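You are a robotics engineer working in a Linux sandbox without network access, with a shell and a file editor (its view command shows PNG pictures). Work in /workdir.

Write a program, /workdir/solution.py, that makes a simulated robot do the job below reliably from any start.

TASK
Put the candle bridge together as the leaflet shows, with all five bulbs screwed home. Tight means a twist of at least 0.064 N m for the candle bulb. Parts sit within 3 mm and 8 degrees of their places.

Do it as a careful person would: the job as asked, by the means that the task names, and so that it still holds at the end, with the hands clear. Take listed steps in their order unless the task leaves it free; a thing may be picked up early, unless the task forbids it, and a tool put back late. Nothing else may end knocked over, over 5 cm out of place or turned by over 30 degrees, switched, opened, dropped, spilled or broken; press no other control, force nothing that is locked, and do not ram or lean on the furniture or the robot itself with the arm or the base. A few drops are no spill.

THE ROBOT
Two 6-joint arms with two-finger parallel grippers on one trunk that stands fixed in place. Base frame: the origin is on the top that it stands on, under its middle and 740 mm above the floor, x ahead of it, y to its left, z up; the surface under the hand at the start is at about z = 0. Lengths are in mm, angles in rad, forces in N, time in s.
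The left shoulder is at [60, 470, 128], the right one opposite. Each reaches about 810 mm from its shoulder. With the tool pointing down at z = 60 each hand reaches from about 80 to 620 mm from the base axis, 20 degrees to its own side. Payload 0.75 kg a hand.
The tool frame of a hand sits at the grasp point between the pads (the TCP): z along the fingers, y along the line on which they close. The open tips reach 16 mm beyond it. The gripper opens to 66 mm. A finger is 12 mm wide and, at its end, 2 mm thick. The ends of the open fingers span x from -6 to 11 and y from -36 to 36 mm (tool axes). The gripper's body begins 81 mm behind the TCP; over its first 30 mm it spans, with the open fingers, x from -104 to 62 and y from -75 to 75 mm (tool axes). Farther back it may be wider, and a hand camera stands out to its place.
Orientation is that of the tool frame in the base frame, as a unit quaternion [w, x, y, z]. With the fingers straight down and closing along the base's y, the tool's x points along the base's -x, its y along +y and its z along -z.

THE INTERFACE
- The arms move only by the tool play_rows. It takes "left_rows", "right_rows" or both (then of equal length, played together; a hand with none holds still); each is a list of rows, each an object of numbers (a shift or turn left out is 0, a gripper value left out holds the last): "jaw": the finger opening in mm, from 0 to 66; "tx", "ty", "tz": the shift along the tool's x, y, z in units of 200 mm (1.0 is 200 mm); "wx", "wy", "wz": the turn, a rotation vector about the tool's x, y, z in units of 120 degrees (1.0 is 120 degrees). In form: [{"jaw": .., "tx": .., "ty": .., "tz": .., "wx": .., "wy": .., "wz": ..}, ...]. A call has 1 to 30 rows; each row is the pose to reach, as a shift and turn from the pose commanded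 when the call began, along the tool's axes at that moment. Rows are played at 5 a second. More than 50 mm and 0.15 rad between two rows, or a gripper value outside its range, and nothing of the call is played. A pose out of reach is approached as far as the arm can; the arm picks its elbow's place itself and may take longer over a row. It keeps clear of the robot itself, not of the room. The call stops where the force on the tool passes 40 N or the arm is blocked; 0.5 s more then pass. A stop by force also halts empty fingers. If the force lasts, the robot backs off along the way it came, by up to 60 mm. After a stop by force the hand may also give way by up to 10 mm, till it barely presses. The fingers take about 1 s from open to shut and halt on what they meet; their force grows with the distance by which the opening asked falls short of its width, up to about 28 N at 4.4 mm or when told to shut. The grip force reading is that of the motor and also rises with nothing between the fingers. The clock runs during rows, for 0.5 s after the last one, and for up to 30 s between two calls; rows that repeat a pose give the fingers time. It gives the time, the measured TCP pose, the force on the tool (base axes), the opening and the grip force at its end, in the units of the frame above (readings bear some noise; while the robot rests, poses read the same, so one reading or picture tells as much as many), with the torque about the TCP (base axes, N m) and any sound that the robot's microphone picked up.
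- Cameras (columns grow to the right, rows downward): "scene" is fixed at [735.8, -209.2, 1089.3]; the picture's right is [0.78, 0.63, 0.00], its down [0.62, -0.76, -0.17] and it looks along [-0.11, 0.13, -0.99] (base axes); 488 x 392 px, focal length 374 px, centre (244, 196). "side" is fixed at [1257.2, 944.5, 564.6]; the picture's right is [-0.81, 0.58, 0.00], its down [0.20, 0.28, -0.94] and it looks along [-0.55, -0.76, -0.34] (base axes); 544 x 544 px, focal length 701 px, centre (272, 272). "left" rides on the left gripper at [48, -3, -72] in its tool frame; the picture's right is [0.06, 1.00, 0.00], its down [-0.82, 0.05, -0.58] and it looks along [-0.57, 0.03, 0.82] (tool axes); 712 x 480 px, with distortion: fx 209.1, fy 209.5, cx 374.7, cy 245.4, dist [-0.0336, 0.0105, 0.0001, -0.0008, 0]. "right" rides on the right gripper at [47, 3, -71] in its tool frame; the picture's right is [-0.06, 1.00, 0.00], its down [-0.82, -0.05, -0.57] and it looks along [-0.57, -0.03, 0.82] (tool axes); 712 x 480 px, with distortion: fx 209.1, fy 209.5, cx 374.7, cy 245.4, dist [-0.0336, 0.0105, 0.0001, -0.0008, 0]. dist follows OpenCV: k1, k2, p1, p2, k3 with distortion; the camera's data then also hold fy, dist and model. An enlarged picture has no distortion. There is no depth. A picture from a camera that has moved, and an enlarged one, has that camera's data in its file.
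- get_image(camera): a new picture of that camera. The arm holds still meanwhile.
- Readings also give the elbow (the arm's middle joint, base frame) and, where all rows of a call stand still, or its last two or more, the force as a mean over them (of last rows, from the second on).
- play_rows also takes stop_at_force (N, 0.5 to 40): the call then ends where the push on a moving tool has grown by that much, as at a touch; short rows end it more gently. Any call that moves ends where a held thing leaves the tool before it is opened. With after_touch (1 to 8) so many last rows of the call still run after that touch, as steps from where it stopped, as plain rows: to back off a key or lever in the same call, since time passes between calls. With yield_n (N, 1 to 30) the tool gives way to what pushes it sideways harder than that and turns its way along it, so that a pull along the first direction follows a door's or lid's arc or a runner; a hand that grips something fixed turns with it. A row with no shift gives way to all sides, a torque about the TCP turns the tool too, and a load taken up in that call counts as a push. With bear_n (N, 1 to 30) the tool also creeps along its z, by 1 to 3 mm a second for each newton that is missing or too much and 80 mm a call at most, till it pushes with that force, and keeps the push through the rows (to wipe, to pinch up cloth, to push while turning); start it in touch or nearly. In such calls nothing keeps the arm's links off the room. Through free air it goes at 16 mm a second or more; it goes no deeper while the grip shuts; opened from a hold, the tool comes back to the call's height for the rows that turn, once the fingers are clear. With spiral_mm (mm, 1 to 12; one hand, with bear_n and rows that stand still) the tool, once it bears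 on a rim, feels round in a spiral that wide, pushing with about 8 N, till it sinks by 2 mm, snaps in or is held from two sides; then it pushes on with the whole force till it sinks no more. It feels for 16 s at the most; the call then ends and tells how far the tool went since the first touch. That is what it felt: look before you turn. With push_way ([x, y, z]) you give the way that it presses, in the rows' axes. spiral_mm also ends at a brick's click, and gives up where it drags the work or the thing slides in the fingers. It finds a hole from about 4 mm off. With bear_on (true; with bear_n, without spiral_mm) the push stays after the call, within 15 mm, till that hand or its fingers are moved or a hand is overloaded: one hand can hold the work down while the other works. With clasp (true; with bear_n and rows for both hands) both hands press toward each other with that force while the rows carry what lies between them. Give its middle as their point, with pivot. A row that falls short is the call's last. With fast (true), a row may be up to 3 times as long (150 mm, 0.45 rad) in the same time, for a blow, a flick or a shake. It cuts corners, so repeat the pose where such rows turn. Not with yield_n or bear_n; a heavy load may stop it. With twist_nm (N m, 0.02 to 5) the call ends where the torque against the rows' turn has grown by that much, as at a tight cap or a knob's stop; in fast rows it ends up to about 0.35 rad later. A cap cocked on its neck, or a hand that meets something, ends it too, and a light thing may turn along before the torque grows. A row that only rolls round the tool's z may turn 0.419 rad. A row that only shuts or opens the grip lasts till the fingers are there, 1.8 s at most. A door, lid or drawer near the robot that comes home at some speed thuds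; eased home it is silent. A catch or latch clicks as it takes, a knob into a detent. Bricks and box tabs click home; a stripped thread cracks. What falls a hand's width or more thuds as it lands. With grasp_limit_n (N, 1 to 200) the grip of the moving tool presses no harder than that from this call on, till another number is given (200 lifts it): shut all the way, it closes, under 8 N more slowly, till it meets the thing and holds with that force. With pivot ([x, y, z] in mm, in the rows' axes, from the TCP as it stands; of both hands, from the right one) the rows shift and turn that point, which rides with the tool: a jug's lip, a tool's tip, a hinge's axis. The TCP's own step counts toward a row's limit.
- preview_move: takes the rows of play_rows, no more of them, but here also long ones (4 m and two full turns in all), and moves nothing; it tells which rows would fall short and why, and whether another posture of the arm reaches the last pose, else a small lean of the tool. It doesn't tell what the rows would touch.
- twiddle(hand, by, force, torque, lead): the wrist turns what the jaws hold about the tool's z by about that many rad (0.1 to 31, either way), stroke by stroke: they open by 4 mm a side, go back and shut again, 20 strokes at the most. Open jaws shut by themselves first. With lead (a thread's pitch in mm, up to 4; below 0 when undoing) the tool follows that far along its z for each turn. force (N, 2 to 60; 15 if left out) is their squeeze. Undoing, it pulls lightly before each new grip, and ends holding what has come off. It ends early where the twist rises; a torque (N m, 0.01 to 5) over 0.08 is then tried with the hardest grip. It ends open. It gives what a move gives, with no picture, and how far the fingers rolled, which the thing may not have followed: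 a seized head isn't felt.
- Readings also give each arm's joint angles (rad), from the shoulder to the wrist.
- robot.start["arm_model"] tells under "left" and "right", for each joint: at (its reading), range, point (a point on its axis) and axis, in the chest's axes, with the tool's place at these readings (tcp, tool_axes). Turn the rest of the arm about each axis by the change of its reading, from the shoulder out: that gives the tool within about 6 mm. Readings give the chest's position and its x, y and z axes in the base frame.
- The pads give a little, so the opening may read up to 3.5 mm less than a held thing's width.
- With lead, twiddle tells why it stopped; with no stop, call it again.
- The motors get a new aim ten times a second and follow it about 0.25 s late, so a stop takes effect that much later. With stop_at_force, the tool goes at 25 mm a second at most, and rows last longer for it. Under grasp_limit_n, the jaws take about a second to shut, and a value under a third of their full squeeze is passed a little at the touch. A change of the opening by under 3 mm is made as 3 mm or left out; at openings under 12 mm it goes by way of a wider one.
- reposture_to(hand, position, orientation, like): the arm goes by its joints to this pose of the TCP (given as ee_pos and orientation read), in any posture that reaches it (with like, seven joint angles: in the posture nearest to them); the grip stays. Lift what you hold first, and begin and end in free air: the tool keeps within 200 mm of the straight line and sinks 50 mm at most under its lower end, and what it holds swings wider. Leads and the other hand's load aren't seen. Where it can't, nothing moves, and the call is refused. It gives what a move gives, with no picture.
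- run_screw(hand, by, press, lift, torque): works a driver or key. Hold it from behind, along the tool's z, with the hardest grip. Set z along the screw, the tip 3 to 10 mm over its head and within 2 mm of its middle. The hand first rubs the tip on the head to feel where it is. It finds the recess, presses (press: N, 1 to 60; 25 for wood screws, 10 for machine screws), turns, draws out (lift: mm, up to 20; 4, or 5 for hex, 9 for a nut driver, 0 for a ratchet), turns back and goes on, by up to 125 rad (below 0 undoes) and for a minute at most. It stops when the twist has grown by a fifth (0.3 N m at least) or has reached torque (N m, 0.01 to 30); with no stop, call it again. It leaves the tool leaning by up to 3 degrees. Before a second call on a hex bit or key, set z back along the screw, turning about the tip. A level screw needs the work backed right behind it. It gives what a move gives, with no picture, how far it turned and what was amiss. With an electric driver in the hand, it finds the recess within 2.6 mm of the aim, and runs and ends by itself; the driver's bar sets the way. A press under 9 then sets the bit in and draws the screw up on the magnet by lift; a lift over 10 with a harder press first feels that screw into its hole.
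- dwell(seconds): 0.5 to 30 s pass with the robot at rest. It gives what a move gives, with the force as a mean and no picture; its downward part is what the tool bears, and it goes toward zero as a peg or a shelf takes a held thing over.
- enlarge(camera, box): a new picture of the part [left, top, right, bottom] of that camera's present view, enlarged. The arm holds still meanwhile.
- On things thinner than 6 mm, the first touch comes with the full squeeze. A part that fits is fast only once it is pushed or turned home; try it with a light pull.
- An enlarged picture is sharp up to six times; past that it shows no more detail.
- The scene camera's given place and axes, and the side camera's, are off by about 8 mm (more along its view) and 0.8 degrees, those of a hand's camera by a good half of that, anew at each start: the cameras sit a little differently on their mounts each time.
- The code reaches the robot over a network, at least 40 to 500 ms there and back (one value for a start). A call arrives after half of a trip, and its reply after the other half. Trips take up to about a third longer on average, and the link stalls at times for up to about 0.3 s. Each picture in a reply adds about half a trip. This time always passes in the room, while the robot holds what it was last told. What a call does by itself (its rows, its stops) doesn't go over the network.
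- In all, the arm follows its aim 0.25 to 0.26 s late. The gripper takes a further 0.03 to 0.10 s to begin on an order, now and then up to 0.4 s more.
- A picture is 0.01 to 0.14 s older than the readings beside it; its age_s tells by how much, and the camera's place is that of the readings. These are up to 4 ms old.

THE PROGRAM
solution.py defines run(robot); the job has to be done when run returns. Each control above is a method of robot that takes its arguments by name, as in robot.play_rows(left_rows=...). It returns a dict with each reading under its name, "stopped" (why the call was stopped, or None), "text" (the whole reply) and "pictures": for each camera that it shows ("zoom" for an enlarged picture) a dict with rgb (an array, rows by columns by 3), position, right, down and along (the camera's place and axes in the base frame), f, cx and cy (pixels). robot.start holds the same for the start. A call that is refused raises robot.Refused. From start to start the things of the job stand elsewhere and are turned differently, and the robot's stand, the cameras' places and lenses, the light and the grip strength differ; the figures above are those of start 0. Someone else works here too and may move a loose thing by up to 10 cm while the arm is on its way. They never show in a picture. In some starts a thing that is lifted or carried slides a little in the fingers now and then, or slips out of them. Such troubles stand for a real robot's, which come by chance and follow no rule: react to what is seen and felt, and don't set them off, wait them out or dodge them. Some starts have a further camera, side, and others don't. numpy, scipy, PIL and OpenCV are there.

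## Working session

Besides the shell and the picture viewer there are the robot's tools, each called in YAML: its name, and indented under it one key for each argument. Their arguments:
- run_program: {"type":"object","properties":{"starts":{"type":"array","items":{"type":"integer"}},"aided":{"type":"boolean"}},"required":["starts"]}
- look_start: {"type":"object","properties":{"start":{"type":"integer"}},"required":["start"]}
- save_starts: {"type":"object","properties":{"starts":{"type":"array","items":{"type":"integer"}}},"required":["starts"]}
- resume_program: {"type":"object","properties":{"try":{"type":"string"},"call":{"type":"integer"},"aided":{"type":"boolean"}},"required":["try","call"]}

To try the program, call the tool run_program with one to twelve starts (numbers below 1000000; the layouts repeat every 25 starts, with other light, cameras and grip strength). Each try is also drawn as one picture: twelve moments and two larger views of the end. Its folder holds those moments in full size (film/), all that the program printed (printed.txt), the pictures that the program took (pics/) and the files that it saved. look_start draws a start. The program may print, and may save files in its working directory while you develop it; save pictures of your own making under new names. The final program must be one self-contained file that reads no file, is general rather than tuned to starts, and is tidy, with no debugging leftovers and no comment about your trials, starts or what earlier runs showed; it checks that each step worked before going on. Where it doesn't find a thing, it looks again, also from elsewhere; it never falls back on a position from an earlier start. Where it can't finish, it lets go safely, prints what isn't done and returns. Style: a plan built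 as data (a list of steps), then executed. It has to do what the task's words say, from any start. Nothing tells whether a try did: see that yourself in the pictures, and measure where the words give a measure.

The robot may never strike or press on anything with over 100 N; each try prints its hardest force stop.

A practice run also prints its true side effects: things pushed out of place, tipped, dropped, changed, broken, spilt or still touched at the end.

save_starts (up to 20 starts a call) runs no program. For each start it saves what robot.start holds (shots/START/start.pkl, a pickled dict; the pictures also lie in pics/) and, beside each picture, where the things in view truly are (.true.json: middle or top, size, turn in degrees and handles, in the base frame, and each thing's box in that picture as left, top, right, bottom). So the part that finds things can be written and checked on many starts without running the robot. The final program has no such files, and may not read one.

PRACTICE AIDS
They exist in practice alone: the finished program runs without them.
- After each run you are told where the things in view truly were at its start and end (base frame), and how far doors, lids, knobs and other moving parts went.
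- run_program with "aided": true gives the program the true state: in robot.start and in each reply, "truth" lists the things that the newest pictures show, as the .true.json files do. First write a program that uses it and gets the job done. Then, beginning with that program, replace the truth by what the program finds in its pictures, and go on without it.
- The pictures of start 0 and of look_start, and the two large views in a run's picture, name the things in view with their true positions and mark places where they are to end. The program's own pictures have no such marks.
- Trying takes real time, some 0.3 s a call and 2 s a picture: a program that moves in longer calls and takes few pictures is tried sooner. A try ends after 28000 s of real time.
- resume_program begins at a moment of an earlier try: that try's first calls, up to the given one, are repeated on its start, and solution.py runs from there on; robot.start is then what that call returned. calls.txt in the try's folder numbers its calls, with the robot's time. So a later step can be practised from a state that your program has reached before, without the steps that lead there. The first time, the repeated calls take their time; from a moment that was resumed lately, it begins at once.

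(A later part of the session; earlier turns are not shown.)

```bash
cd /workdir; cat src/e_scene.py src/f_parts.py
```

```text
# ---------------------------------------------------------------- finding the bridge, the boards and the leaflet

FLAT = spread_of((1, 1, 0), (0, 0, 0.01))


def find_face(view, likeness, face, around, reach):
    """The level pose, within a reach about a point, at which a flat face best covers what the likeness map marks."""
    corner, sides = face[0], face[1:] - face[0]
    sizes = np.linalg.norm(sides, axis=1)
    t = np.linspace(0.06, 0.94, 8)

    def ring(inset):
        low, high = inset / sizes, 1 - inset / sizes
        shares = [(a, b) for a in (low[0], high[0]) for b in t] + [(a, b) for b in (low[1], high[1]) for a in t]
        return corner + np.array(shares) @ sides

    def scores(guesses, inset, blurred):
        X = np.vstack([ring(inset), ring(-inset)]) @ np.swapaxes(rot_z(guesses[:, 2]), 1, 2)
        uv = view.project(X + guesses[:, None] * (1, 1, 0)).astype(np.float32)
        seen = cv2.remap(blurred, uv, None, cv2.INTER_LINEAR, borderValue=0.5)
        return seen[:, :32].mean(1) - 0.7 * seen[:, 32:].mean(1)

    steps = np.array([16, 16, 6 * DEG])
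    guesses = np.array(list(itertools.product(*(np.arange(-r, r + 1e-6, s) for r, s in zip((*reach, 30 * DEG), steps)))))
    guesses[:, :2] += around
    for inset in (16, 10, 6, 6):
        blurred = cv2.GaussianBlur(likeness, (0, 0), inset * view.f / view.eye[2] / 2)
        best = guesses[np.argmax(scores(guesses, inset, blurred))]
        steps = steps / 2
        guesses = best + steps * np.array(list(itertools.product(range(-2, 3), repeat=3)))
    return pose(rot_z(best[2]), (best[0], best[1], 0))


def top_face(solid):
    """A corner and its two neighbours on the broad upper face of a block."""
    block, T = solid
    k = int(np.argmin(block.half))
    corners = block.corners[block.corners[:, k] == block.high[k]]
    return apply(T, corners[:3])


def fit_fixture(view, name, T, spread, screens=(), search=True):
    solids = placed(FIXTURES[name], T)
    crop = view.around(apply(solids[0][1], solids[0][0].centre), solids[0][0].radius + 40, 1.5 if search else 0.7)
    fit = fit_edges([crop], solids, T[:3, 3].copy(), spread, screens, search, coarse=1)
    return fit.moved(T), fit


def level_pose(T):
    return pose(rot_z(np.arctan2(T[1, 0], T[0, 0])), T[:3, 3] * (1, 1, 0))


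def find_fixtures(view):
    """Poses of the bridge, the boards and the leaflet; the camera's height and tilt are put right by the bridge."""
    small = view.shrunk(4)
    r, g, b = np.moveaxis(small.blurred(0.8) + 6, -1, 0)
    red = ramp(g / r, 0.6, 0.45) * ramp(b / g, 0.6, 0.75)
    warm = ramp(r / b, 1.03, 1.07) * ramp(r, 50, 80)
    T = find_face(small, red, top_face(BRIDGE[0]), (470, 0), (180, 260))
    fits = [fit_fixture(view, 'bridge', T @ pose(rot_z(a)), spread_of((10, 6, 10), 0.02)) for a in (0, np.pi)]
    T = max(fits, key=lambda pair: pair[1].found)[0]
    T, fit = fit_fixture(view, 'bridge', T, spread_of(5, 0.01), search=False)
    if fit.found < 0.4:
        return None
    view.T = small.T = level_pose(T) @ inverse(T) @ view.T
    found = {'bridge': level_pose(T)}
    boards = [find_face(small, warm * (1 - red), top_face(FIXTURES['stand'][0]), T[:2, 3] + (40, side * 340), (150, 130))
              for side in (-1, 1)]
    warmth = [np.median(cv2.remap(r / b, small.project(apply(B, STAND_HOLES['tree']) + (0, 25, 0))[None]
                                  .astype(np.float32), None, cv2.INTER_LINEAR)) for B in boards]
    for name, B in zip(('rack', 'stand'), boards if warmth[0] > warmth[1] else boards[::-1]):
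        fits = [fit_fixture(view, name, B @ pose(rot_z(a)), FLAT * 5) for a in (0, np.pi)]
        found[name] = fit_fixture(view, name, max(fits, key=lambda pair: pair[1].found)[0], FLAT * 2, search=False)[0]
    L = find_face(small, warm, top_face(FIXTURES['leaflet'][0]), T[:2, 3] - (190, 0), (120, 200))
    found['leaflet'] = fit_fixture(view, 'leaflet', L, FLAT * 5)[0]
    found['edge'] = pose(p=(table_edge(small, T[0, 3] + 90), 0, 0))
    return found


def table_edge(view, start):
    """How far ahead the table top ends, going out from a place on it."""
    X = np.moveaxis(np.mgrid[start:900:2, -150:151:10, 0:1][..., 0], 0, -1)
    light = cv2.remap(view.blurred(0.6).mean(-1), view.project(X).astype(np.float32), None, cv2.INTER_LINEAR)
    light = np.median(light, 1)
    return X[np.argmax(np.r_[light[:-1] < 0.78 * np.median(light[:30]), True]), 0, 0]


# ---------------------------------------------------------------- finding the loose parts

# Colours are binned by log(red / green), log(blue / green) and log(green).
COLOUR_LOW, COLOUR_STEP = np.float32([-1.4, -2.2, 2.4]), np.float32([0.04, 0.05, 0.16])
COLOUR_BINS = (64, 52, 21)
# Each paint's shades from dark to light in those terms, and how far it strays from them.
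SHADES = {
    WHITE: ([(0.22, -0.36, 4.3), (0.1, -0.2, 5.0), (0.04, -0.1, 5.35), (0, -0.02, 5.55)], (0.05, 0.07, 0.2)),
    BRASS: ([(0.8, -1.0, 3.3), (0.48, -1.45, 4.3), (0.27, -1.15, 4.95), (0.12, -0.75, 5.4), (0, -0.2, 5.55)],
            (0.11, 0.25, 0.2)),
    GREEN: ([(-0.5, -0.75, 3.3), (-0.9, -0.87, 4.0), (-0.65, -0.6, 4.8)], (0.25, 0.16, 0.3)),
    GLASS: ([(0.22, -0.75, 4.5), (0.13, -0.63, 5.13), (0.02, -0.35, 5.5)], (0.06, 0.1, 0.2)),
    DARK: ([(0.1, -0.35, 2.8), (0.15, -0.4, 3.6), (0.1, -0.3, 4.5)], (0.15, 0.18, 0.3)),
    WOOD: ([(0.25, -0.55, 4.3), (0.12, -0.35, 5.3)], (0.12, 0.16, 0.3)),
}
SEED_PAINTS = {'tree': GREEN, 'cup': BRASS, 'sleeve': WHITE, 'bulb': GLASS}
TABLE, RACK, STAND, BASE, BRASSWORK = range(5)


def colour_bins(rgb):
    r, g, b = np.moveaxis(np.log(rgb + 6), -1, 0)
    cells = ((np.stack([r - g, b - g, g], -1) - COLOUR_LOW) / COLOUR_STEP).astype(np.int16)
    return np.ravel_multi_index(np.moveaxis(cells, -1, 0), COLOUR_BINS, mode='clip')


def paint_density(shades, stray):
    cells = (np.indices(COLOUR_BINS).reshape(3, -1).T + 0.5) * COLOUR_STEP + COLOUR_LOW
    line = np.vstack([np.linspace(a, b, 5) for a, b in zip(shades, shades[1:])])
    density = sum(np.exp(-0.5 * (((cells - shade) / stray) ** 2).sum(1)) for shade in line)
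    return (density / density.sum()).astype(np.float32)


DENSITIES = {paint: paint_density(*shades) for paint, shades in SHADES.items()}


class Terrain:
    """The height and the kind of the surface over each millimetre of the table, with the fixtures alone."""

    LOW, SIZE = np.array([0.0, -800.0]), (900, 1600)

    def __init__(self, fixtures):
        self.heights, self.labels = np.zeros(self.SIZE, np.int16), np.zeros(self.SIZE, np.uint8)
        for name, label in (('rack', RACK), ('stand', STAND), ('bridge', BASE)):
            for shape, T in placed(FIXTURES[name], fixtures[name]):
                if isinstance(shape, Block) or shape is POST:
                    corners = apply(T, shape.corners)
                    rim = cv2.convexHull(np.int32((corners[:, :2] - self.LOW)[:, ::-1] * 16 - 8))
                    cv2.fillConvexPoly(self.heights, rim, round(corners[:, 2].max()), shift=4)
                    cv2.fillConvexPoly(self.labels, rim, BRASSWORK if shape is POST else label, shift=4)
        self.least, self.most = cv2.erode(self.heights, np.ones((7, 7))), cv2.dilate(self.heights, np.ones((5, 5)))

    def cells(self, X):
        i = np.clip(X[..., 0] - self.LOW[0], 0, self.SIZE[0] - 1).astype(np.int32)
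        return i * self.SIZE[1] + np.clip(X[..., 1] - self.LOW[1], 0, self.SIZE[1] - 1).astype(np.int32)

    def cast(self, eye, rays):
        """Where falling rays first meet the surface, and its kind there."""
        slope = rays / np.minimum(rays[..., 2:], -0.05)
        z = np.zeros(rays.shape[:-1], np.float32)
        for level in np.r_[2:24:2, 24:160:4]:
            z[self.heights.take(self.cells(eye + slope * (level - eye[2]))) >= level] = level
        X = eye + slope * (z[..., None] - eye[2])
        return X, self.labels.take(self.cells(X))


class Stencil:
    """Points on a shape's outline and on its face as seen from each angle to its axis, from its middle."""

    STEP, EDGES, SPOTS = 7.5 * DEG, 48, 40

    def __init__(self, shape, crispness):
        skin = shape.skin(1.5)
        points, tangents, paints, weights = [], [], [], []
        for angle in np.arange(25) * self.STEP:
            towards = np.array([np.sin(angle), 0, np.cos(angle)])
            eye = shape.centre + 500 * towards
            edge = shape.outline(eye, 1.0)
            lengths = np.linalg.norm(np.cross(unit(edge[:, 3:6]), towards), axis=1)
            areas = np.maximum(skin[:, 3:6] @ towards, 0) * ~shape.hides(eye, skin[:, :3] + 0.4 * skin[:, 3:6]) * 1.5 ** 2
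            edge, face = (rows[np.searchsorted(np.cumsum(w), (np.arange(n) + 0.5) / n * w.sum())]
                          for rows, w, n in ((edge, lengths, self.EDGES), (skin, areas, self.SPOTS)))
            points.append(np.vstack([edge[:, :3], face[:, :3], edge[:, :3] + unit(edge[:, 3:6])]) - shape.centre)
            paints.append(face[:, 6].astype(int))
            weights.append(np.r_[np.full(self.EDGES, lengths.sum() / self.EDGES / 8 * crispness),
                                 np.full(self.SPOTS, areas.sum() / self.SPOTS / 40 / crispness)])
        self.points, self.paints, self.weights = np.float32(points), np.array(paints), np.float32(weights)
        outer = shape.skin(4.0)
        outer = outer[(outer[:, :2] * outer[:, 3:5]).sum(1) > 0]
        self.hull = np.float32(np.vstack([shape.corners, outer[:, :3]]) - shape.centre)

    def resting_height(self, terrain, heights, centres, axes):
        """The height of the middle when the shape is let down onto the terrain without turning."""
        X = self.hull @ np.swapaxes(axis_pose(centres, axes, -UP)[:, :3, :3], 1, 2).astype(np.float32)
        return (heights.take(terrain.cells(X + np.float32(centres[:, None]))) - X[..., 2]).max(1)


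STENCILS = {kind: Stencil(shape, 0.65 if kind == 'tree' else 1) for kind, shape in SHAPES.items()}


class Part:
    """A part: T is its pose, with z along its axis; seat is the place on the bridge that it is in, if any."""

    def __init__(self, kind, T, score=0.0):
        self.kind, self.shape, self.T, self.score = kind, SHAPES[kind], T, score
        self.share, self.seat, self.failures = 1.0, None, 0

    @property
    def centre(self):
        return apply(self.T, self.shape.centre)

    @property
    def axis(self):
        return self.T[:3, 2]

    @property
    def solid(self):
        return self.shape, self.T


def directions(tilt, bearing):
    return np.stack(np.broadcast_arrays(np.sin(tilt) * np.cos(bearing), np.sin(tilt) * np.sin(bearing), np.cos(tilt)), -1)


SLANTS = np.array([(tilt / 180 * np.pi, 2 * np.pi * k / n) for tilt, n in
                   ((0, 1), (20, 10), (36, 16), (52, 22), (70, 26), (90, 32), (110, 24), (145, 12), (180, 1))
                   for k in range(n)])
STEEPEST = {'tree': 120 * DEG, 'cup': np.pi, 'sleeve': np.pi / 2, 'bulb': 120 * DEG}


class Evidence:
    """For each pixel of a view, how much its colour and its edges speak for a part rather than for what is known."""

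    def __init__(self, view, terrain, fixtures, screens):
        self.view, self.terrain = view, terrain
        size = (view.width, view.height)
        rays = view.rays(np.moveaxis(np.mgrid[:view.height:3, :view.width:3][::-1], 0, -1) + 1)
        X, labels = terrain.cast(view.eye, rays)
        blind = hidden(screens, view.eye, X.reshape(-1, 3)).reshape(labels.shape) | (unit(rays)[..., 2] > -0.15)
        self.places = X
        self.floor, labels, blind = (cv2.resize(a, None, fx=3, fy=3, interpolation=cv2.INTER_NEAREST)[:size[1], :size[0]]
                                     for a in (np.float32(X[..., 2]), labels, np.uint8(blind)))
        self.floor = cv2.erode(self.floor, np.ones((3, 3)))
        self.sharp = np.zeros((16, view.height, view.width), np.float32)
        self.edges, self.colours = self.sharp[:8], self.sharp[8:]
        self.edges[:] = np.clip(directed_edges(view.blurred(0.6)) / 0.24 - 1, -0.5, 1.3)
        self.explain_edges(fixtures)
        busy = cv2.morphologyEx(np.uint8(self.edges.max(0) > 1), cv2.MORPH_CLOSE, np.ones((29, 29)))
        bins, plain = colour_bins(view.blurred(0.6)), (blind == 0) & (busy == 0)
        usual = np.zeros(bins.shape, np.float32)
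        for label in (TABLE, RACK, STAND, BASE):
            counts = np.bincount(bins[plain & (labels == label)], minlength=np.prod(COLOUR_BINS))
            density = gaussian_filter(np.float32(counts.reshape(COLOUR_BINS)), (0.8, 0.8, 1.5)) / (counts.sum() + 50)
            near = cv2.dilate(np.uint8(labels == label), np.ones((7, 7))) > 0
            usual = np.maximum(usual, density.take(bins) * near)
        for paint, density in DENSITIES.items():
            rival = DENSITIES[{WHITE: GLASS, GLASS: WHITE}.get(paint, paint)] * (paint in (WHITE, GLASS))
            self.colours[paint] = np.clip(np.log((density + 1e-5).take(bins) / (usual + (0.2 * rival + 4e-5).take(bins)))
                                          / 2.5, -0.7, 1)
        posts = cv2.dilate(np.uint8(labels == BRASSWORK), np.ones((7, 7))) > 0
        self.colours[:, posts] = np.minimum(self.colours[:, posts], 0)
        self.blind = blind > 0
        self.sharp[:, self.blind] = 0
        self.broad = np.empty_like(self.sharp)
        for k, layer in enumerate(self.sharp):
            self.broad[k] = cv2.GaussianBlur(cv2.dilate(layer, np.ones((4, 4))) - 0.15 if k < 8 else layer, (0, 0), 1)

    def cover(self, solids, grown):
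        mask = np.zeros((self.view.height, self.view.width), np.uint8)
        for shape, T in solids:
            if apply(inverse(self.view.T), T[:3, 3])[2] > 60:
                uv = np.clip(self.view.project(apply(T, shape.corners)), -2000, 4000)
                cv2.fillConvexPoly(mask, cv2.convexHull(np.int32(uv * 16)), 1, shift=4)
        return cv2.dilate(mask, np.ones((2 * grown + 1,) * 2))

    def explain_edges(self, solids):
        outline = Outline(self.view, solids, spacing=2.0)
        u, v = np.round(outline.uv).astype(int).T
        marks = np.zeros(self.edges.shape, np.uint8)
        for step in (-1, 0, 1):
            marks[(direction_bins(outline.normal) + step) % 8, v, u] = 1
        for edges, mark in zip(self.edges, marks):
            np.minimum(edges, -0.1, out=edges, where=cv2.dilate(mark, np.ones((5, 5))) > 0)

    def explain(self, parts):
        mask = self.cover([part.solid for part in parts], 1) > 0
        for maps in (self.sharp, self.broad):
            maps[:, mask] = -0.15

    def samples(self, kind, centres, axes):
        """For parts at some poses: the stencil's points in the picture, their heights, their layers and weights."""
        view, stencil, n = self.view, STENCILS[kind], Stencil.EDGES
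        towards = unit(view.eye - centres)
        k = np.round(np.arccos(np.clip((towards * axes).sum(1), -1, 1)) / Stencil.STEP).astype(int)
        T = axis_pose(centres, axes, towards)
        M = np.concatenate([(inverse(view.T) @ T)[:, :3], T[:, 2:3]], 1).astype(np.float32)
        X = stencil.points[k] @ np.swapaxes(M[..., :3], 1, 2) + M[:, None, :, 3]
        uv = X[..., :2] / np.maximum(X[..., 2:3], 1) * np.float32(view.f) + np.float32(view.middle + 0.5)
        bins = direction_bins((uv[:, -n:] - uv[:, :n])[..., ::-1] * np.float32([1, -1]))
        return uv[:, :-n], X[:, :-n, 3], np.c_[bins, 8 + stencil.paints[k]], stencil.weights[k]

    def pixels(self, uv):
        u, v = np.clip(uv[..., 0], 0, self.view.width - 1), np.clip(uv[..., 1], 0, self.view.height - 1)
        return v.astype(np.int32) * self.view.width + u.astype(np.int32)

    def scores(self, kind, centres, axes):
        """The evidence for a part at each of some poses, and the most that it could be."""
        uv, z, layers, weights = self.samples(kind, centres, axes)
        pixels = self.pixels(uv)
        shown = self.view.contains(uv, 1) & (z > self.floor.take(pixels) - 3) & ~self.blind.take(pixels)
        seen = np.where(shown, self.sharp.take(pixels + layers * self.blind.size), -0.1)
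        return (seen * weights).sum(1), (shown * weights).sum(1)

    def sweep(self, kind, centres, axes, reach):
        """For parts at some poses, the shift in the picture that suits each best, and the rough evidence there."""
        uv, _, layers, weights = self.samples(kind, centres, axes)
        steps = np.arange(-(reach // 3), reach // 3 + 1, dtype=np.int32) * 3
        shifts = np.array([(u, v) for u in steps for v in steps if u * u + v * v <= reach ** 2 + 1])
        places = (self.pixels(uv) + layers * self.blind.size)[:, None, ::2] + (shifts @ (1, self.view.width))[:, None]
        rough = (self.broad.take(places, mode='clip') @ weights[:, ::2, None])[..., 0] * 2
        return shifts[rough.argmax(1)], rough.max(1)

    def seeds(self, kind, around, radius):
        scale = self.view.f / dist(around, self.view.eye)
        strength = cv2.GaussianBlur(np.maximum(self.colours[SEED_PAINTS[kind]], -0.1), (0, 0),
                                    SHAPES[kind].r * 0.55 * scale)
        width = 2 * int(8 * scale) + 1
        v, u = np.nonzero((strength >= cv2.dilate(strength, np.ones((width, width)))) & (strength > 0.12))
        order = np.argsort(-strength[v, u])
        X = self.places[v[order] // 3, u[order] // 3]
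        return X[np.linalg.norm((X - around)[:, :2], axis=1) < radius][:14]

    def best_at(self, kind, seed):
        """The part of a kind that best suits what is seen about a point of the terrain: standing, lying or leaning."""
        rng, shape, stencil = np.random.default_rng(0), SHAPES[kind], STENCILS[kind]
        ray = (seed - self.view.eye) / (seed[2] - self.view.eye[2])

        def middles(guesses):
            rise = guesses[..., 4] + np.abs(np.cos(guesses[..., 2])) * shape.centre[2] + np.abs(np.sin(guesses[..., 2])) * shape.r
            return seed + guesses[..., :3] * (1, 1, 0) + ray * (rise - seed[2])[..., None]

        def scores(guesses):
            flat = guesses.reshape(-1, 5)
            return self.scores(kind, middles(flat), directions(flat[:, 2], flat[:, 3]))[0].reshape(guesses.shape[:-1])

        slants = SLANTS[SLANTS[:, 0] <= STEEPEST[kind]]
        tilts, guesses = slants[:, 0], np.c_[0 * slants, slants, np.full(len(slants), seed[2])]
        centres, reach = middles(guesses), shape.radius * 0.85 * self.view.f / dist(seed, self.view.eye)
        shifts, rough = self.sweep(kind, centres, directions(*slants.T), int(reach))
        guesses[:, :2] = (self.view.on_level(self.view.project(centres) + shifts, centres[:, 2:]) - centres)[:, :2]
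        if rough.max() < 2:
            return None
        levels = np.unique(self.terrain.heights.take(self.terrain.cells(seed + rng.normal(size=(40, 3)) * 14)))[:3]
        starts, freedom = [], []
        for among, count, free in ((tilts == 0, 1, (0, 0)), (tilts == np.pi, 1, (0, 0)), (tilts == np.pi / 2, 2, (0, 1)),
                                   (np.sin(tilts) > 0.01, 4, (1, 1))):
            for _ in range(count):
                k = np.argmax(np.where(among, rough, -np.inf))
                if among.any() and rough[k] > 0.3 * rough.max():
                    starts += [np.r_[guesses[k, :4], level] for level in levels]
                    freedom += [(1, 1, 0.05 * free[0], 0.06 * free[1], 0)] * len(levels)
                among = among & (directions(*slants.T) @ directions(*slants[k]) < 0.85)
        guesses, freedom = np.array(starts), np.array(freedom)
        for scatter in (2.2, 2.0, 1.6, 1.2, 0.9, 0.6):
            tried = guesses[:, None] + np.vstack([np.zeros(5), rng.normal(size=(30, 5))]) * freedom[:, None] * scatter
            guesses = tried[np.arange(len(tried)), scores(tried).argmax(1)]
        centres, (tilts, bearings), leaning = middles(guesses), guesses[:, 2:4].T, freedom[:, 2] > 0
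        lowest, highest = (stencil.resting_height(self.terrain, heights, centres, directions(tilts, bearings))
                           for heights in (self.terrain.least, self.terrain.most))
        centres += ray * (np.clip(np.clip(centres[:, 2], lowest, highest) - centres[:, 2], -8, 8) * leaning)[:, None]
        rests = [stencil.resting_height(self.terrain, self.terrain.least, centres, directions(tilts + k * 0.1, bearings))
                 for k in range(-2, 3)]
        highest = stencil.resting_height(self.terrain, self.terrain.most, centres, directions(tilts, bearings))
        wobble = np.maximum(np.maximum(rests[1] - rests[0], rests[3] - rests[4]), 0) * leaning
        sunk = np.maximum(rests[2] - centres[:, 2] - 1.5, 0)
        afloat = np.where(leaning, centres[:, 2] - highest - 1,
                          guesses[:, 4] - self.terrain.most.take(self.terrain.cells(centres)))
        doubt = np.minimum(0.15 * wobble + 0.03 * sunk + 0.04 * np.maximum(afloat, 0), 0.45)
        doubt += 0.07 * leaning + 0.05 * (tilts > 2.2)
        worth = self.scores(kind, centres, directions(tilts, bearings))[0] * (1 - doubt) - 3 * doubt
        k = np.argmax(worth)
        axis = directions(tilts[k], bearings[k])
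        axis *= -1 if kind == 'sleeve' and axis[2] < 0 else 1
        return Part(kind, axis_pose(centres[k] - axis * shape.centre[2], axis), worth[k])

    def rate(self, part):
        score, most = self.scores(part.kind, part.centre[None], part.axis[None])
        return float(score[0]), float(most[0])

    def shows(self, part, others):
        """Whether most of a part would be in sight."""
        X = apply(part.T, STENCILS[part.kind].hull[::7] + part.shape.centre)
        uv = self.view.project(X)
        pixels = self.pixels(uv)
        shown = self.view.contains(uv) & ~self.blind.take(pixels) & (X[:, 2] > self.floor.take(pixels) - 3)
        return (shown & ~hidden([other.solid for other in others], self.view.eye, X)).mean() > 0.6

    def best_near(self, part):
        """A part that is known but for a small shift."""
        shifts = np.array(list(itertools.product(np.arange(-2.4, 2.5, 0.8), np.arange(-2.4, 2.5, 0.8), [0])))
        score = self.scores(part.kind, part.centre + shifts, np.tile(part.axis, (len(shifts), 1)))[0]
        return Part(part.kind, shifted(part.T, shifts[np.argmax(score)]), score.max() + 4.0)

    def find(self, around, radius, likely=()):
        """The parts within a radius, the plainest first; each one takes its evidence away from the others."""
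        found, rivals = [], [self.best_near(part) for part in likely]
        for again in (False, True):
            rivals += [self.best_at(kind, seed) for kind in SHAPES for seed in self.seeds(kind, around, radius + 15)
                       if not again or any(dist(seed, part.centre) < 70 for part in found)]
            rivals = [part for part in rivals if part]
            most = {part: self.rate(part)[1] + 3 for part in rivals}
            while rivals:
                best = max(rivals, key=lambda part: part.score / most[part] ** 0.6)
                rivals.remove(best)
                best.share = best.score / most[best]
                if best.score < 4 or best.share < 0.2:
                    continue
                near = [part for part in rivals if dist(part.centre, best.centre) < 90]
                before = [self.rate(part)[0] for part in near]
                self.explain([best])
                found.append(best)
                for part, old in zip(near, before):
                    part.score += self.rate(part)[0] - old
        return found
```

```bash
cd /workdir; cat src/g_world.py src/h_plan.py; cat dev/lib.py dev/s1.py dev/s3.py dev/q1.py dev/build.py
```

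```text
# ---------------------------------------------------------------- what is known of the workplace

COUNTS = {'tree': 4, 'cup': 5, 'sleeve': 5, 'bulb': 5}
POST_MOUTHS = [foot + POST_HEIGHT * UP for foot in POST_FEET]
# How far below the mouth of its place a part's foot is when it is let go, and when it is at rest.
LET_GO = {'tree': 12.0, 'cup': 22.0, 'sleeve': 35.0, 'bulb': 4.2}
AT_REST = {'tree': 12.0, 'cup': POST_HEIGHT + 0.7, 'sleeve': POST_HEIGHT - 1.7, 'bulb': 4.2}
STAND_DEPTHS = {'tree': 12.0, 'bulb': 10.3}
BULB_HOME = 9.7


class Spot:
    """A place for a part: a hole or post of a fixture with the depths below its mouth, or a patch of the table."""

    def __init__(self, kind, fixture, mouth, let_go=0.0, at_rest=0.0, axis=UP, risk=0.0):
        self.kind, self.fixture, self.mouth, self.axis = kind, fixture, np.array(mouth, float), axis
        self.let_go, self.at_rest, self.risk = let_go, at_rest, risk

    def pose(self, world, depth):
        own = axis_pose(self.mouth - depth * UP, self.axis)
        return world.fixtures[self.fixture] @ own if self.fixture else own


SEATS = {kind: [Spot(kind, 'bridge', mouth, LET_GO[kind], AT_REST[kind], risk=1.0)
                for mouth in (TREE_HOLES if kind == 'tree' else POST_MOUTHS)] for kind in SHAPES}
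STAND_SPOTS = [Spot(kind, 'stand', mouth, depth - 1, depth, risk=0.7)
               for kind, depth in STAND_DEPTHS.items() for mouth in STAND_HOLES[kind]]


class World:
    """The poses of the fixtures and of the parts."""

    def __init__(self, fixtures):
        self.fixtures, self.parts = fixtures, []
        self.terrain = Terrain(fixtures)

    def solids(self, *names):
        return [solid for name in names for solid in placed(FIXTURES[name], self.fixtures[name])]

    def screens(self):
        return [(LEAFLET_SPACE, self.fixtures['leaflet']), (BEYOND_TABLE, self.fixtures['edge'])]

    def loose(self, kind=None):
        return [part for part in self.parts if not part.seat and kind in (None, part.kind)]

    def seated(self):
        return [part for part in self.parts if part.seat]

    def in_seat(self, seat):
        return next((part for part in self.parts if part.seat is seat), None)

    def move_bridge(self, T):
        change = T @ inverse(self.fixtures['bridge'])
        for part in self.seated():
            part.T = change @ part.T
        self.fixtures['bridge'] = T
        self.terrain = Terrain(self.fixtures)

    def is_free(self, spot):
        T = spot.pose(self, spot.at_rest)
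        centre, r = apply(T, SHAPES[spot.kind].centre), SHAPES[spot.kind].r
        others = self.parts if spot.kind == 'tree' else self.loose()
        return not self.in_seat(spot) and clearance([part.solid for part in others], centre) > r + 1

    def evidence(self, view, around, radius, screens=()):
        evidence = Evidence(view.around(around, radius, 0.8), self.terrain, self.solids('bridge', 'rack', 'stand'),
                            self.screens() + list(screens))
        evidence.explain(self.seated())
        return evidence

    def update(self, view, around, radius, screens=(), spots=()):
        """Find anew the loose parts that a view shows about a point; those that it hides are kept as they were."""
        evidence = self.evidence(view, around, radius + 45, screens)
        inside = [part for part in self.loose() if dist(part.centre[:2], around[:2]) < radius]
        shown = [part for part in inside if evidence.shows(part, [other for other in self.parts if other is not part])]
        kept = [part for part in self.parts if part not in shown]
        evidence.explain(kept)
        homes = [Part(spot.kind, spot.pose(self, spot.at_rest)) for spot in STAND_SPOTS + list(spots)]
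        homes = [part for part in homes if dist(part.centre[:2], around[:2]) < radius]
        found = evidence.find(around, radius, homes)
        for part in found:
            twins = [old for old in self.loose(part.kind) if dist(old.centre, part.centre) < 1.6 * part.shape.r]
            part.failures = max([old.failures for old in twins], default=0)
            kept = [old for old in kept if old not in twins]
        self.parts = kept + found
        for kind, count in COUNTS.items():
            spare = sum(part.kind == kind for part in self.parts) - count
            for part in sorted(self.loose(kind), key=lambda part: part.share + 0.1 * (part in found))[:max(spare, 0)]:
                self.parts.remove(part)
        return [part for part in found if part in self.parts]


# ---------------------------------------------------------------- choosing grips and ways

PAD = np.array([4.5, 0.7, 11.0])
GRIP_HEIGHTS = {'tree': (19.0, 23.0), 'cup': (6.5, 9.0), 'sleeve': (30.0, 48.0), 'bulb': (17.5, 23.0)}
LEANS = np.array([0] + [sign * lean for lean in (12, 24, 35, 45, 55, 65, 78, 92, 110, 130) for sign in (1, -1)]) * DEG
BEARINGS = np.arange(36) * 10 * DEG
LONGEST, BACK_OFF, ABOVE = 596.0, 45.0, 16.0
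JAW_ROOM = (7.0, 3.5)


def grip_pose(height, lean):
    """A part's pose in the tool when it is held at a height on its axis by a tool that leans from that axis."""
    R = rot_y(np.pi - lean)
    return inverse(pose(R, height * UP - R @ PAD))


def grip_risk(lean):
    """The camera sees little of a part that points at it, and a turned-over grip is awkward."""
    return 0.7 * (-50 * DEG < lean < 0) + 0.3 * (abs(lean) > 70 * DEG)


GRIPS = {kind: np.array([grip_pose(h, lean) for h in heights for lean in LEANS]) for kind, heights in GRIP_HEIGHTS.items()}
GRIP_RISKS = {kind: np.array([grip_risk(lean) + extra for extra in extras for lean in LEANS])
              for kind, extras in (('tree', (0.0, 0.1)), ('cup', (0.0, 0.15)), ('sleeve', (0.1, 0.0)), ('bulb', (0.0, 0.4)))}


def hand_points():
    """Points on the hand (tool frame), on which side of the jaw each rides, and how many of them are the fingers'."""
    finger = []
    for z in (16, 11, 5, -3, -13, -25, -38, -50, -63):
        left, right, inner, outer = (np.interp(-z, -FINGER[:, 0], FINGER[:, k]) for k in range(1, 5))
        finger += [(x, outer, z) for x in np.linspace(left, right, 3 if z > 0 else 4)] + [(left, inner, z), (right, inner, z)]
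    finger = np.array(finger)
    body = [(x, y, -76) for x in (-19, 0, 19) for y in np.linspace(-75, 75, 11)]
    body += [(x, y, -98) for x in (-19, 19) for y in (-75, 75)] + [(x, y, -97) for x in (-35, 32) for y in (-25, 0, 25)]
    body += [(x, y, z) for x in (42, 62) for y in (-8, 8) for z in (-72, -94)]
    body += [(x, y, z) for x, z in ((-114, -118), (-105, -96), (-84, -105), (-62, -114), (-48, -105)) for y in (-23, 0, 23)]
    body += [(40 * np.cos(a), 40 * np.sin(a), z) for a in np.arange(8) * np.pi / 4 for z in (-135, -190)]
    sides = np.r_[np.full(len(finger), -1), np.ones(len(finger)), np.zeros(len(body))]
    return np.float32(np.vstack([finger * (1, -1, 1), finger, body])), np.float32(sides), 2 * len(finger)


HAND_POINTS, JAW_SIDES, FINGER_POINTS = hand_points()
# Room sideways and below that fingers, body and arm must have, should have, and would like; and what each lack costs.
ROOM_SIZES = (0, 2, 4, 8, 13, 42, 60)
ROOM_NEEDS = {'finger': ((0, 0.0), (1, 1.0), (2, 2.0)), 'body': ((2, 4.0), (3, 7.0), (4, 12.0)),
              'arm': ((5, 40.0), (5, 50.0), (6, 60.0))}
ROOM_COSTS = (np.inf, 1.2, 0.4)
SKINS = {kind: shape.skin(0.7)[:, :3] for kind, shape in SHAPES.items()}


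class Room:
    """The heights of all that stands on the table, widened by several margins."""

    def __init__(self, world, without=()):
        self.cells, heights = world.terrain.cells, world.terrain.heights.copy()
        pegs = [apply(T, PEG.skin(0.7)[:, :3]) for shape, T in world.solids('rack') if shape is PEG]
        sheet = np.mgrid[-205:8:0.7, -219:219:0.7, 0:1].reshape(3, -1).T
        sheet[:, 2] = np.interp(sheet[:, 0], (-205, -160, -148, 8), (0, 270, 270, 0))
        X = np.vstack(pegs + [apply(world.fixtures['leaflet'], sheet)]
                      + [apply(part.T, SKINS[part.kind]) for part in world.parts if part not in without])
        np.maximum.at(heights.ravel(), self.cells(X), np.round(X[:, 2]).astype(np.int16))
        self.maps = np.array([cv2.dilate(heights, cv2.getStructuringElement(
            cv2.MORPH_ELLIPSE if r < 20 else cv2.MORPH_RECT, (2 * r + 1,) * 2)) for r in ROOM_SIZES])

    def cost(self, arm, q, jaw, load=None):
        """How cramped the arm is at each set of joint angles; a load is points in the tool frame."""
        elbow, wrist, tool = chain(q + arm.zeros)
        tool = np.float32(arm.foot @ tool)
        points = HAND_POINTS + np.float32(np.outer(JAW_SIDES, (0, jaw / 2, 0)))
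        points = points if load is None else np.vstack([np.float32(load), points])
        links = [elbow * 0.6, elbow * 0.8] + [elbow + (wrist - elbow) * t for t in np.linspace(0, 1, 6)]
        X = np.concatenate([points @ np.swapaxes(tool[:, :3, :3], 1, 2) + tool[:, None, :3, 3],
                            np.float32(apply(arm.foot, np.stack(links, 1)))], 1)
        counts = (len(points) - len(HAND_POINTS) + FINGER_POINTS, len(HAND_POINTS) - FINGER_POINTS, len(links))
        needs = np.repeat(list(ROOM_NEEDS.values()), counts, 0)
        cells, cost, k = self.cells(X), np.zeros(len(q)), np.arange(len(q))
        for rung in (2, 1, 0):
            under = self.maps.take(cells[k] + needs[:, rung, 0].astype(np.int32) * self.maps[0].size)
            k = k[(X[k, :, 2] < under + needs[:, rung, 1]).any(1)]
            cost[k] = ROOM_COSTS[rung]
        return cost


def strain(arm, tools):
    """Joint angles for tool poses, and how awkward each is; infinite where it is out of reach."""
    q = arm.joints_for(tools)
    length = np.linalg.norm(tools[..., :3, 3] - tools[..., :3, 2] * HAND - arm.foot[:3, 3], axis=-1)
    cost = (np.maximum(length - 560, 0) / 36) ** 2 + 0.5 * (1 + tools[..., 2, 2]) + 0.5 * np.abs(tools[..., 2, 1])
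    cost += 0.08 * q[..., 3] ** 2 + 0.02 * q[..., 5] ** 2 + 3 * np.maximum(0.5 - q[..., 4], 0)
    inside = ((q > JOINT_LOW + 0.06) & (q < JOINT_HIGH - 0.06)).all(-1)
    return q, np.where(inside & (length < LONGEST) & (tools[..., 2, 2] < -0.2), cost, np.inf)


def backed(tools, by):
    return shifted(tools, -tools[..., :3, 2] * by)


class Holds:
    """For a part's pose, each grip's best tool pose about the part's axis, with its cost and its jaw opening."""

    def __init__(self, room, arm, kind, T, grips, lift):
        tools = (T @ pose(rot_z(BEARINGS)))[None] @ inverse(grips)[:, None]
        q, cost = strain(arm, tools)
        k = np.nonzero(cost < np.inf)
        (behind, one), (above, other) = strain(arm, backed(tools[k], BACK_OFF)), strain(arm, shifted(tools[k], lift * UP))
        steady = np.maximum(np.abs(behind - q[k]), np.abs(above - q[k])).max(1, initial=0) < 0.8
        cost[k] = np.where(steady & (one < np.inf), np.maximum(cost[k], other), np.inf)
        cramped, jaws = np.full(cost.shape, np.inf), np.zeros(cost.shape)
        for spare, risk in zip(JAW_ROOM, (0.0, 0.5)):
            jaw, k = 2 * (SHAPES[kind].r + spare), np.nonzero((cost < np.inf) & (cramped > risk))
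            tight = np.zeros(len(k[0]))
            for by in (0, BACK_OFF / 3, BACK_OFF):
                open_ = tight < np.inf
                tight[open_] = np.maximum(tight[open_], room.cost(arm, arm.joints_for(backed(tools[k][open_], by)), jaw))
            jaws[k] = np.where(tight + risk < cramped[k], jaw, jaws[k])
            cramped[k] = np.minimum(cramped[k], tight + risk)
        cost = cost + cramped
        beside = np.minimum(np.roll(cramped, 1, 1), 2) + np.minimum(np.roll(cramped, -1, 1), 2)
        best = np.arange(len(grips)), (cost + 0.1 * beside).argmin(1)
        self.cost, self.tools, self.jaws = (cost + 0.1 * beside)[best], tools[best], jaws[best]


def pick_poses(part):
    """A sleeve is the same from either end."""
    T = axis_pose(part.T[:3, 3], part.axis, UP if part.axis[2] < 0.99 else (1, 0, 0))
    if part.kind == 'sleeve' and part.axis[2] < 0.8:
        return [T, T @ pose(rot_y(np.pi), (0, 0, part.shape.top))]
    return [T]


def table_spots(world, room, kind, lying):
    """Clear patches of the table before the bridge and beside the boards."""
    shape, B = SHAPES[kind], world.fixtures['bridge']
    places = [np.array([x, y, 0.0]) for x, y in itertools.product(B[0, 3] + np.array([-115, 115, 150]), (-90, -30, 30, 90))]
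    places += [np.array([x, y, 0.0]) for x in (270, 400) for y in (-520, 520)]
    places = [p for p in places if room.maps[5].take(room.cells(p)) == 0 and p[0] < world.fixtures['edge'][0, 3] - 80]
    if not lying:
        return [Spot(kind, None, p - shape.bottom * UP, risk=0.3) for p in places if kind in ('cup', 'sleeve')]
    axes = directions(np.pi / 2, np.arange(6) * np.pi / 3)
    return [Spot(kind, None, p + shape.r * UP - axis * shape.centre[2], axis=axis, risk=3.0) for p in places[::2] for axis in axes]


class Move:
    """One carry: an arm takes a part with a grip and puts it in a spot."""

    def __init__(self, cost, arm, part, T, grip, tool, jaw, spot):
        self.cost, self.arm, self.part, self.T, self.grip, self.tool, self.jaw, self.spot = cost, arm, part, T, grip, tool, jaw, spot


class Planner:
    """Finds the first carry on the cheapest way of some parts of one kind to any of some goals."""

    CARRY = 2.0

    def __init__(self, world, arms, kind):
        self.world, self.arms, self.kind, self.room, self.known = world, arms, kind, Room(world), {}

    def costs(self, spot):
        """The cost of each arm and grip at a spot."""
        if spot not in self.known:
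            T = spot.pose(self.world, spot.let_go)
            self.known[spot] = np.array([Holds(self.room, arm, self.kind, T, GRIPS[self.kind], spot.let_go + ABOVE).cost
                                         for arm in self.arms])
        return self.known[spot]

    def stations(self, lying):
        spots = [spot for spot in STAND_SPOTS + SEATS['tree'] + SEATS['bulb'] if spot.kind == self.kind]
        spots = [spot for spot in spots if self.world.is_free(spot)]
        return spots + table_spots(self.world, self.room, self.kind, False) + (
            table_spots(self.world, self.room, self.kind, True) if lying else [])

    def onward(self, goals, stations):
        """Spots, and for each of them the cost of getting on to a goal by arm and grip."""
        spots = goals + [spot for spot in stations if spot not in goals]
        there = np.array([self.costs(spot) for spot in spots])
        carry = there + GRIP_RISKS[self.kind] + self.CARRY
        left = np.array([0 if spot in goals else np.inf for spot in spots])
        risks = np.array([spot.risk for spot in spots])
        for _ in range(3):
            left = np.minimum(left, (carry + (there + left[:, None, None]).min(0)).min((1, 2)) + risks)
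        return spots, there + left[:, None, None]

    def first_move(self, parts, goals, without=()):
        picks = []
        for part in parts:
            room = Room(self.world, [part, *without])
            picks += [(part, T, [Holds(room, arm, self.kind, T, GRIPS[self.kind], 25.0) for arm in self.arms])
                      for T in pick_poses(part)]
        best = None
        for stations, good_enough in ((lambda: [], 6.5), (lambda: self.stations(False), 13.0), (lambda: self.stations(True), 0)):
            spots, onward = self.onward(goals, stations())
            for part, T, holds in picks:
                total = onward + np.array([hold.cost for hold in holds]) + GRIP_RISKS[self.kind] + self.CARRY + part.failures
                s, a, g = np.unravel_index(total.argmin(), total.shape)
                if total[s, a, g] < (best.cost if best else np.inf):
                    best = Move(total[s, a, g], self.arms[a], part, T, g, holds[a].tools[g], holds[a].jaws[g], spots[s])
            if best and best.cost - best.part.failures < good_enough:
                break
        return best
import glob,os,pickle,json,sys,time
os.environ['OPENBLAS_NUM_THREADS']='1'
exec(compile(''.join(open(f).read() for f in sorted(glob.glob('/workdir/src/*.py'))),'/workdir/dev/all_src.py','exec'))
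open('/workdir/dev/all_src.py','w').write(''.join(open(f).read() for f in sorted(glob.glob('/workdir/src/*.py'))))
np.set_printoptions(precision=2,suppress=True,linewidth=170)
from PIL import Image
def loadpic(f):
    j=json.load(open(f[:-4]+'.json'));j['rgb']=np.array(Image.open(f).convert('RGB'));return j
def draw(view,groups,scale=1,screens=(),text='',spacing=5):
    im=cv2.resize(np.clip(view.rgb,0,255).astype(np.uint8),None,fx=scale,fy=scale,interpolation=cv2.INTER_CUBIC if scale>=1 else cv2.INTER_AREA)
    for solids,col in groups:
        o=Outline(view,solids,screens,spacing/scale)
        for u in o.uv: cv2.circle(im,tuple(np.round(((u+.5)*scale-.5)*16).astype(int)),14,col,-1,cv2.LINE_AA,4)
    cv2.putText(im,text,(4,14),0,.5,(0,0,0),3);cv2.putText(im,text,(4,14),0,.5,(0,255,255),1)
    return im
def sheet(ims,cols,out='/workdir/m.png'):
    H=max(i.shape[0] for i in ims);W=max(i.shape[1] for i in ims);m=np.zeros((H*((len(ims)+cols-1)//cols),W*cols,3),np.uint8)
    for k,i in enumerate(ims): m[k//cols*H:k//cols*H+i.shape[0],k%cols*W:k%cols*W+i.shape[1]]=i
    Image.fromarray(m).save(out)
def readpose(r,h):
    q=r[h+'_orientation'];return pose(Rotation.from_quat([q[1],q[2],q[3],q[0]]).as_matrix(),r[h+'_ee_pos'])
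from lib import *
def load(st):
    f=sorted(glob.glob(f'/workdir/runs/*_start{st}/mosaic.pkl'))[-1];d=pickle.load(open(f,'rb'))
    v=view_of(d['big']);v.balance=grey_balance(v);return v,d['truth']
def bridge_truth(truth):
    t=[t for t in truth if t['name']=='candle bridge'][0];return pose(rot_z((t['yaw']-90)*DEG),(t['centre'][0],t['centre'][1],0))
def calibrated(st):
    v,truth=load(st);Tb=bridge_truth(truth);B=placed(BRIDGE,Tb)
    for sh,sp in ((3,spread_of(8,.015)),(1,spread_of(5,.006))):
        c=v.around(Tb[:3,3]+[0,0,50],270);c=c.shrunk(sh);f=fit_edges([c],B,v.eye.copy(),sp,search=sh>1,coarse=1);v.T=inverse(f.moved(pose()))@v.T
    return v,truth,Tb,f
def ortho(v,z,x=(0,800),y=(-620,620),s=.75):
    Y,X=np.meshgrid(np.arange(y[0],y[1],1/s),np.arange(x[0],x[1],1/s));uv=v.project(np.stack([X,Y,X*0+z],-1)).astype(np.float32)
    im=np.clip(cv2.remap(cv2.GaussianBlur(v.rgb,(0,0),.7),uv,None,cv2.INTER_LINEAR),0,255).astype(np.uint8)
    for a in range(0,800,100):
        for b in range(-600,700,100): cv2.circle(im,(int((b-y[0])*s),int((a-x[0])*s)),2,(0,255,255),-1)
    return im
if __name__=='__main__':
    ims=[]
    for st in map(int,sys.argv[1:]):
        v,truth,Tb,f=calibrated(st);print(st,v.balance,f.found,f.count,v.eye);ims.append(ortho(v,0))
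    sheet(ims,2)
from s1 import *
ims=[];out={}
for st in range(24):
    v,truth=load(st);t=time.time();F=find_fixtures(v);Tb=bridge_truth(truth);A=Tb@inverse(F['bridge'])
    xy=lambda T:np.r_[T[:2,3],np.degrees(np.arctan2(T[1,0],T[0,0]))].round(1)
    print(st,'%.1fs'%(time.time()-t),'off',xy(F['bridge'])-xy(Tb),*[(k[0]+str(xy(A@T))) for k,T in F.items() if k!='bridge'],'z',round(v.eye[2]-calibrated(st)[0].eye[2],1))
    out[st]=(A@v.T,{k:A@T for k,T in F.items()})
    if st in(2,7,17,18,19,23): ims.append(draw(v.shrunk(3.1),[(placed(FIXTURES[k],T),(0,255,255)) for k,T in F.items()],spacing=6))
sheet(ims,3);pickle.dump(out,open('fix.pkl','wb'))
from s1 import *
fix=pickle.load(open('fix.pkl','rb'))
def world_of(st):
    v,truth=load(st);v.T,F=fix[st];F['edge']=pose(p=(F['edge'][0,3],0,0));w=World(F)
    for name in('rack','stand'): w.update(v,F[name][:3,3]-(40,0,0),250)
    return w
if __name__=='__main__':
    out={}
    for st in range(24):
        t=time.time();w=world_of(st);out[st]=(w.fixtures,[(p.kind,p.T,p.share) for p in w.parts]);print(st,'%.1f'%(time.time()-t),round(w.fixtures['edge'][0,3]),[len(w.loose(k)) for k in COUNTS],'%.2f'%min(p.share for p in w.parts),end='; ')
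    pickle.dump(out,open('worlds.pkl','wb'))
import sys,glob,os
"""build.py [experiment.py] -> solution.py"""
files=sorted(glob.glob('/workdir/src/*.py'))
s=''.join(open(f).read() for f in files)
for f in sys.argv[1:]: s+='\n\n'+open(f).read()
compile(s,'solution.py','exec')
open('/workdir/solution.py','w').write(s);print(len(s.splitlines()),'lines')
```

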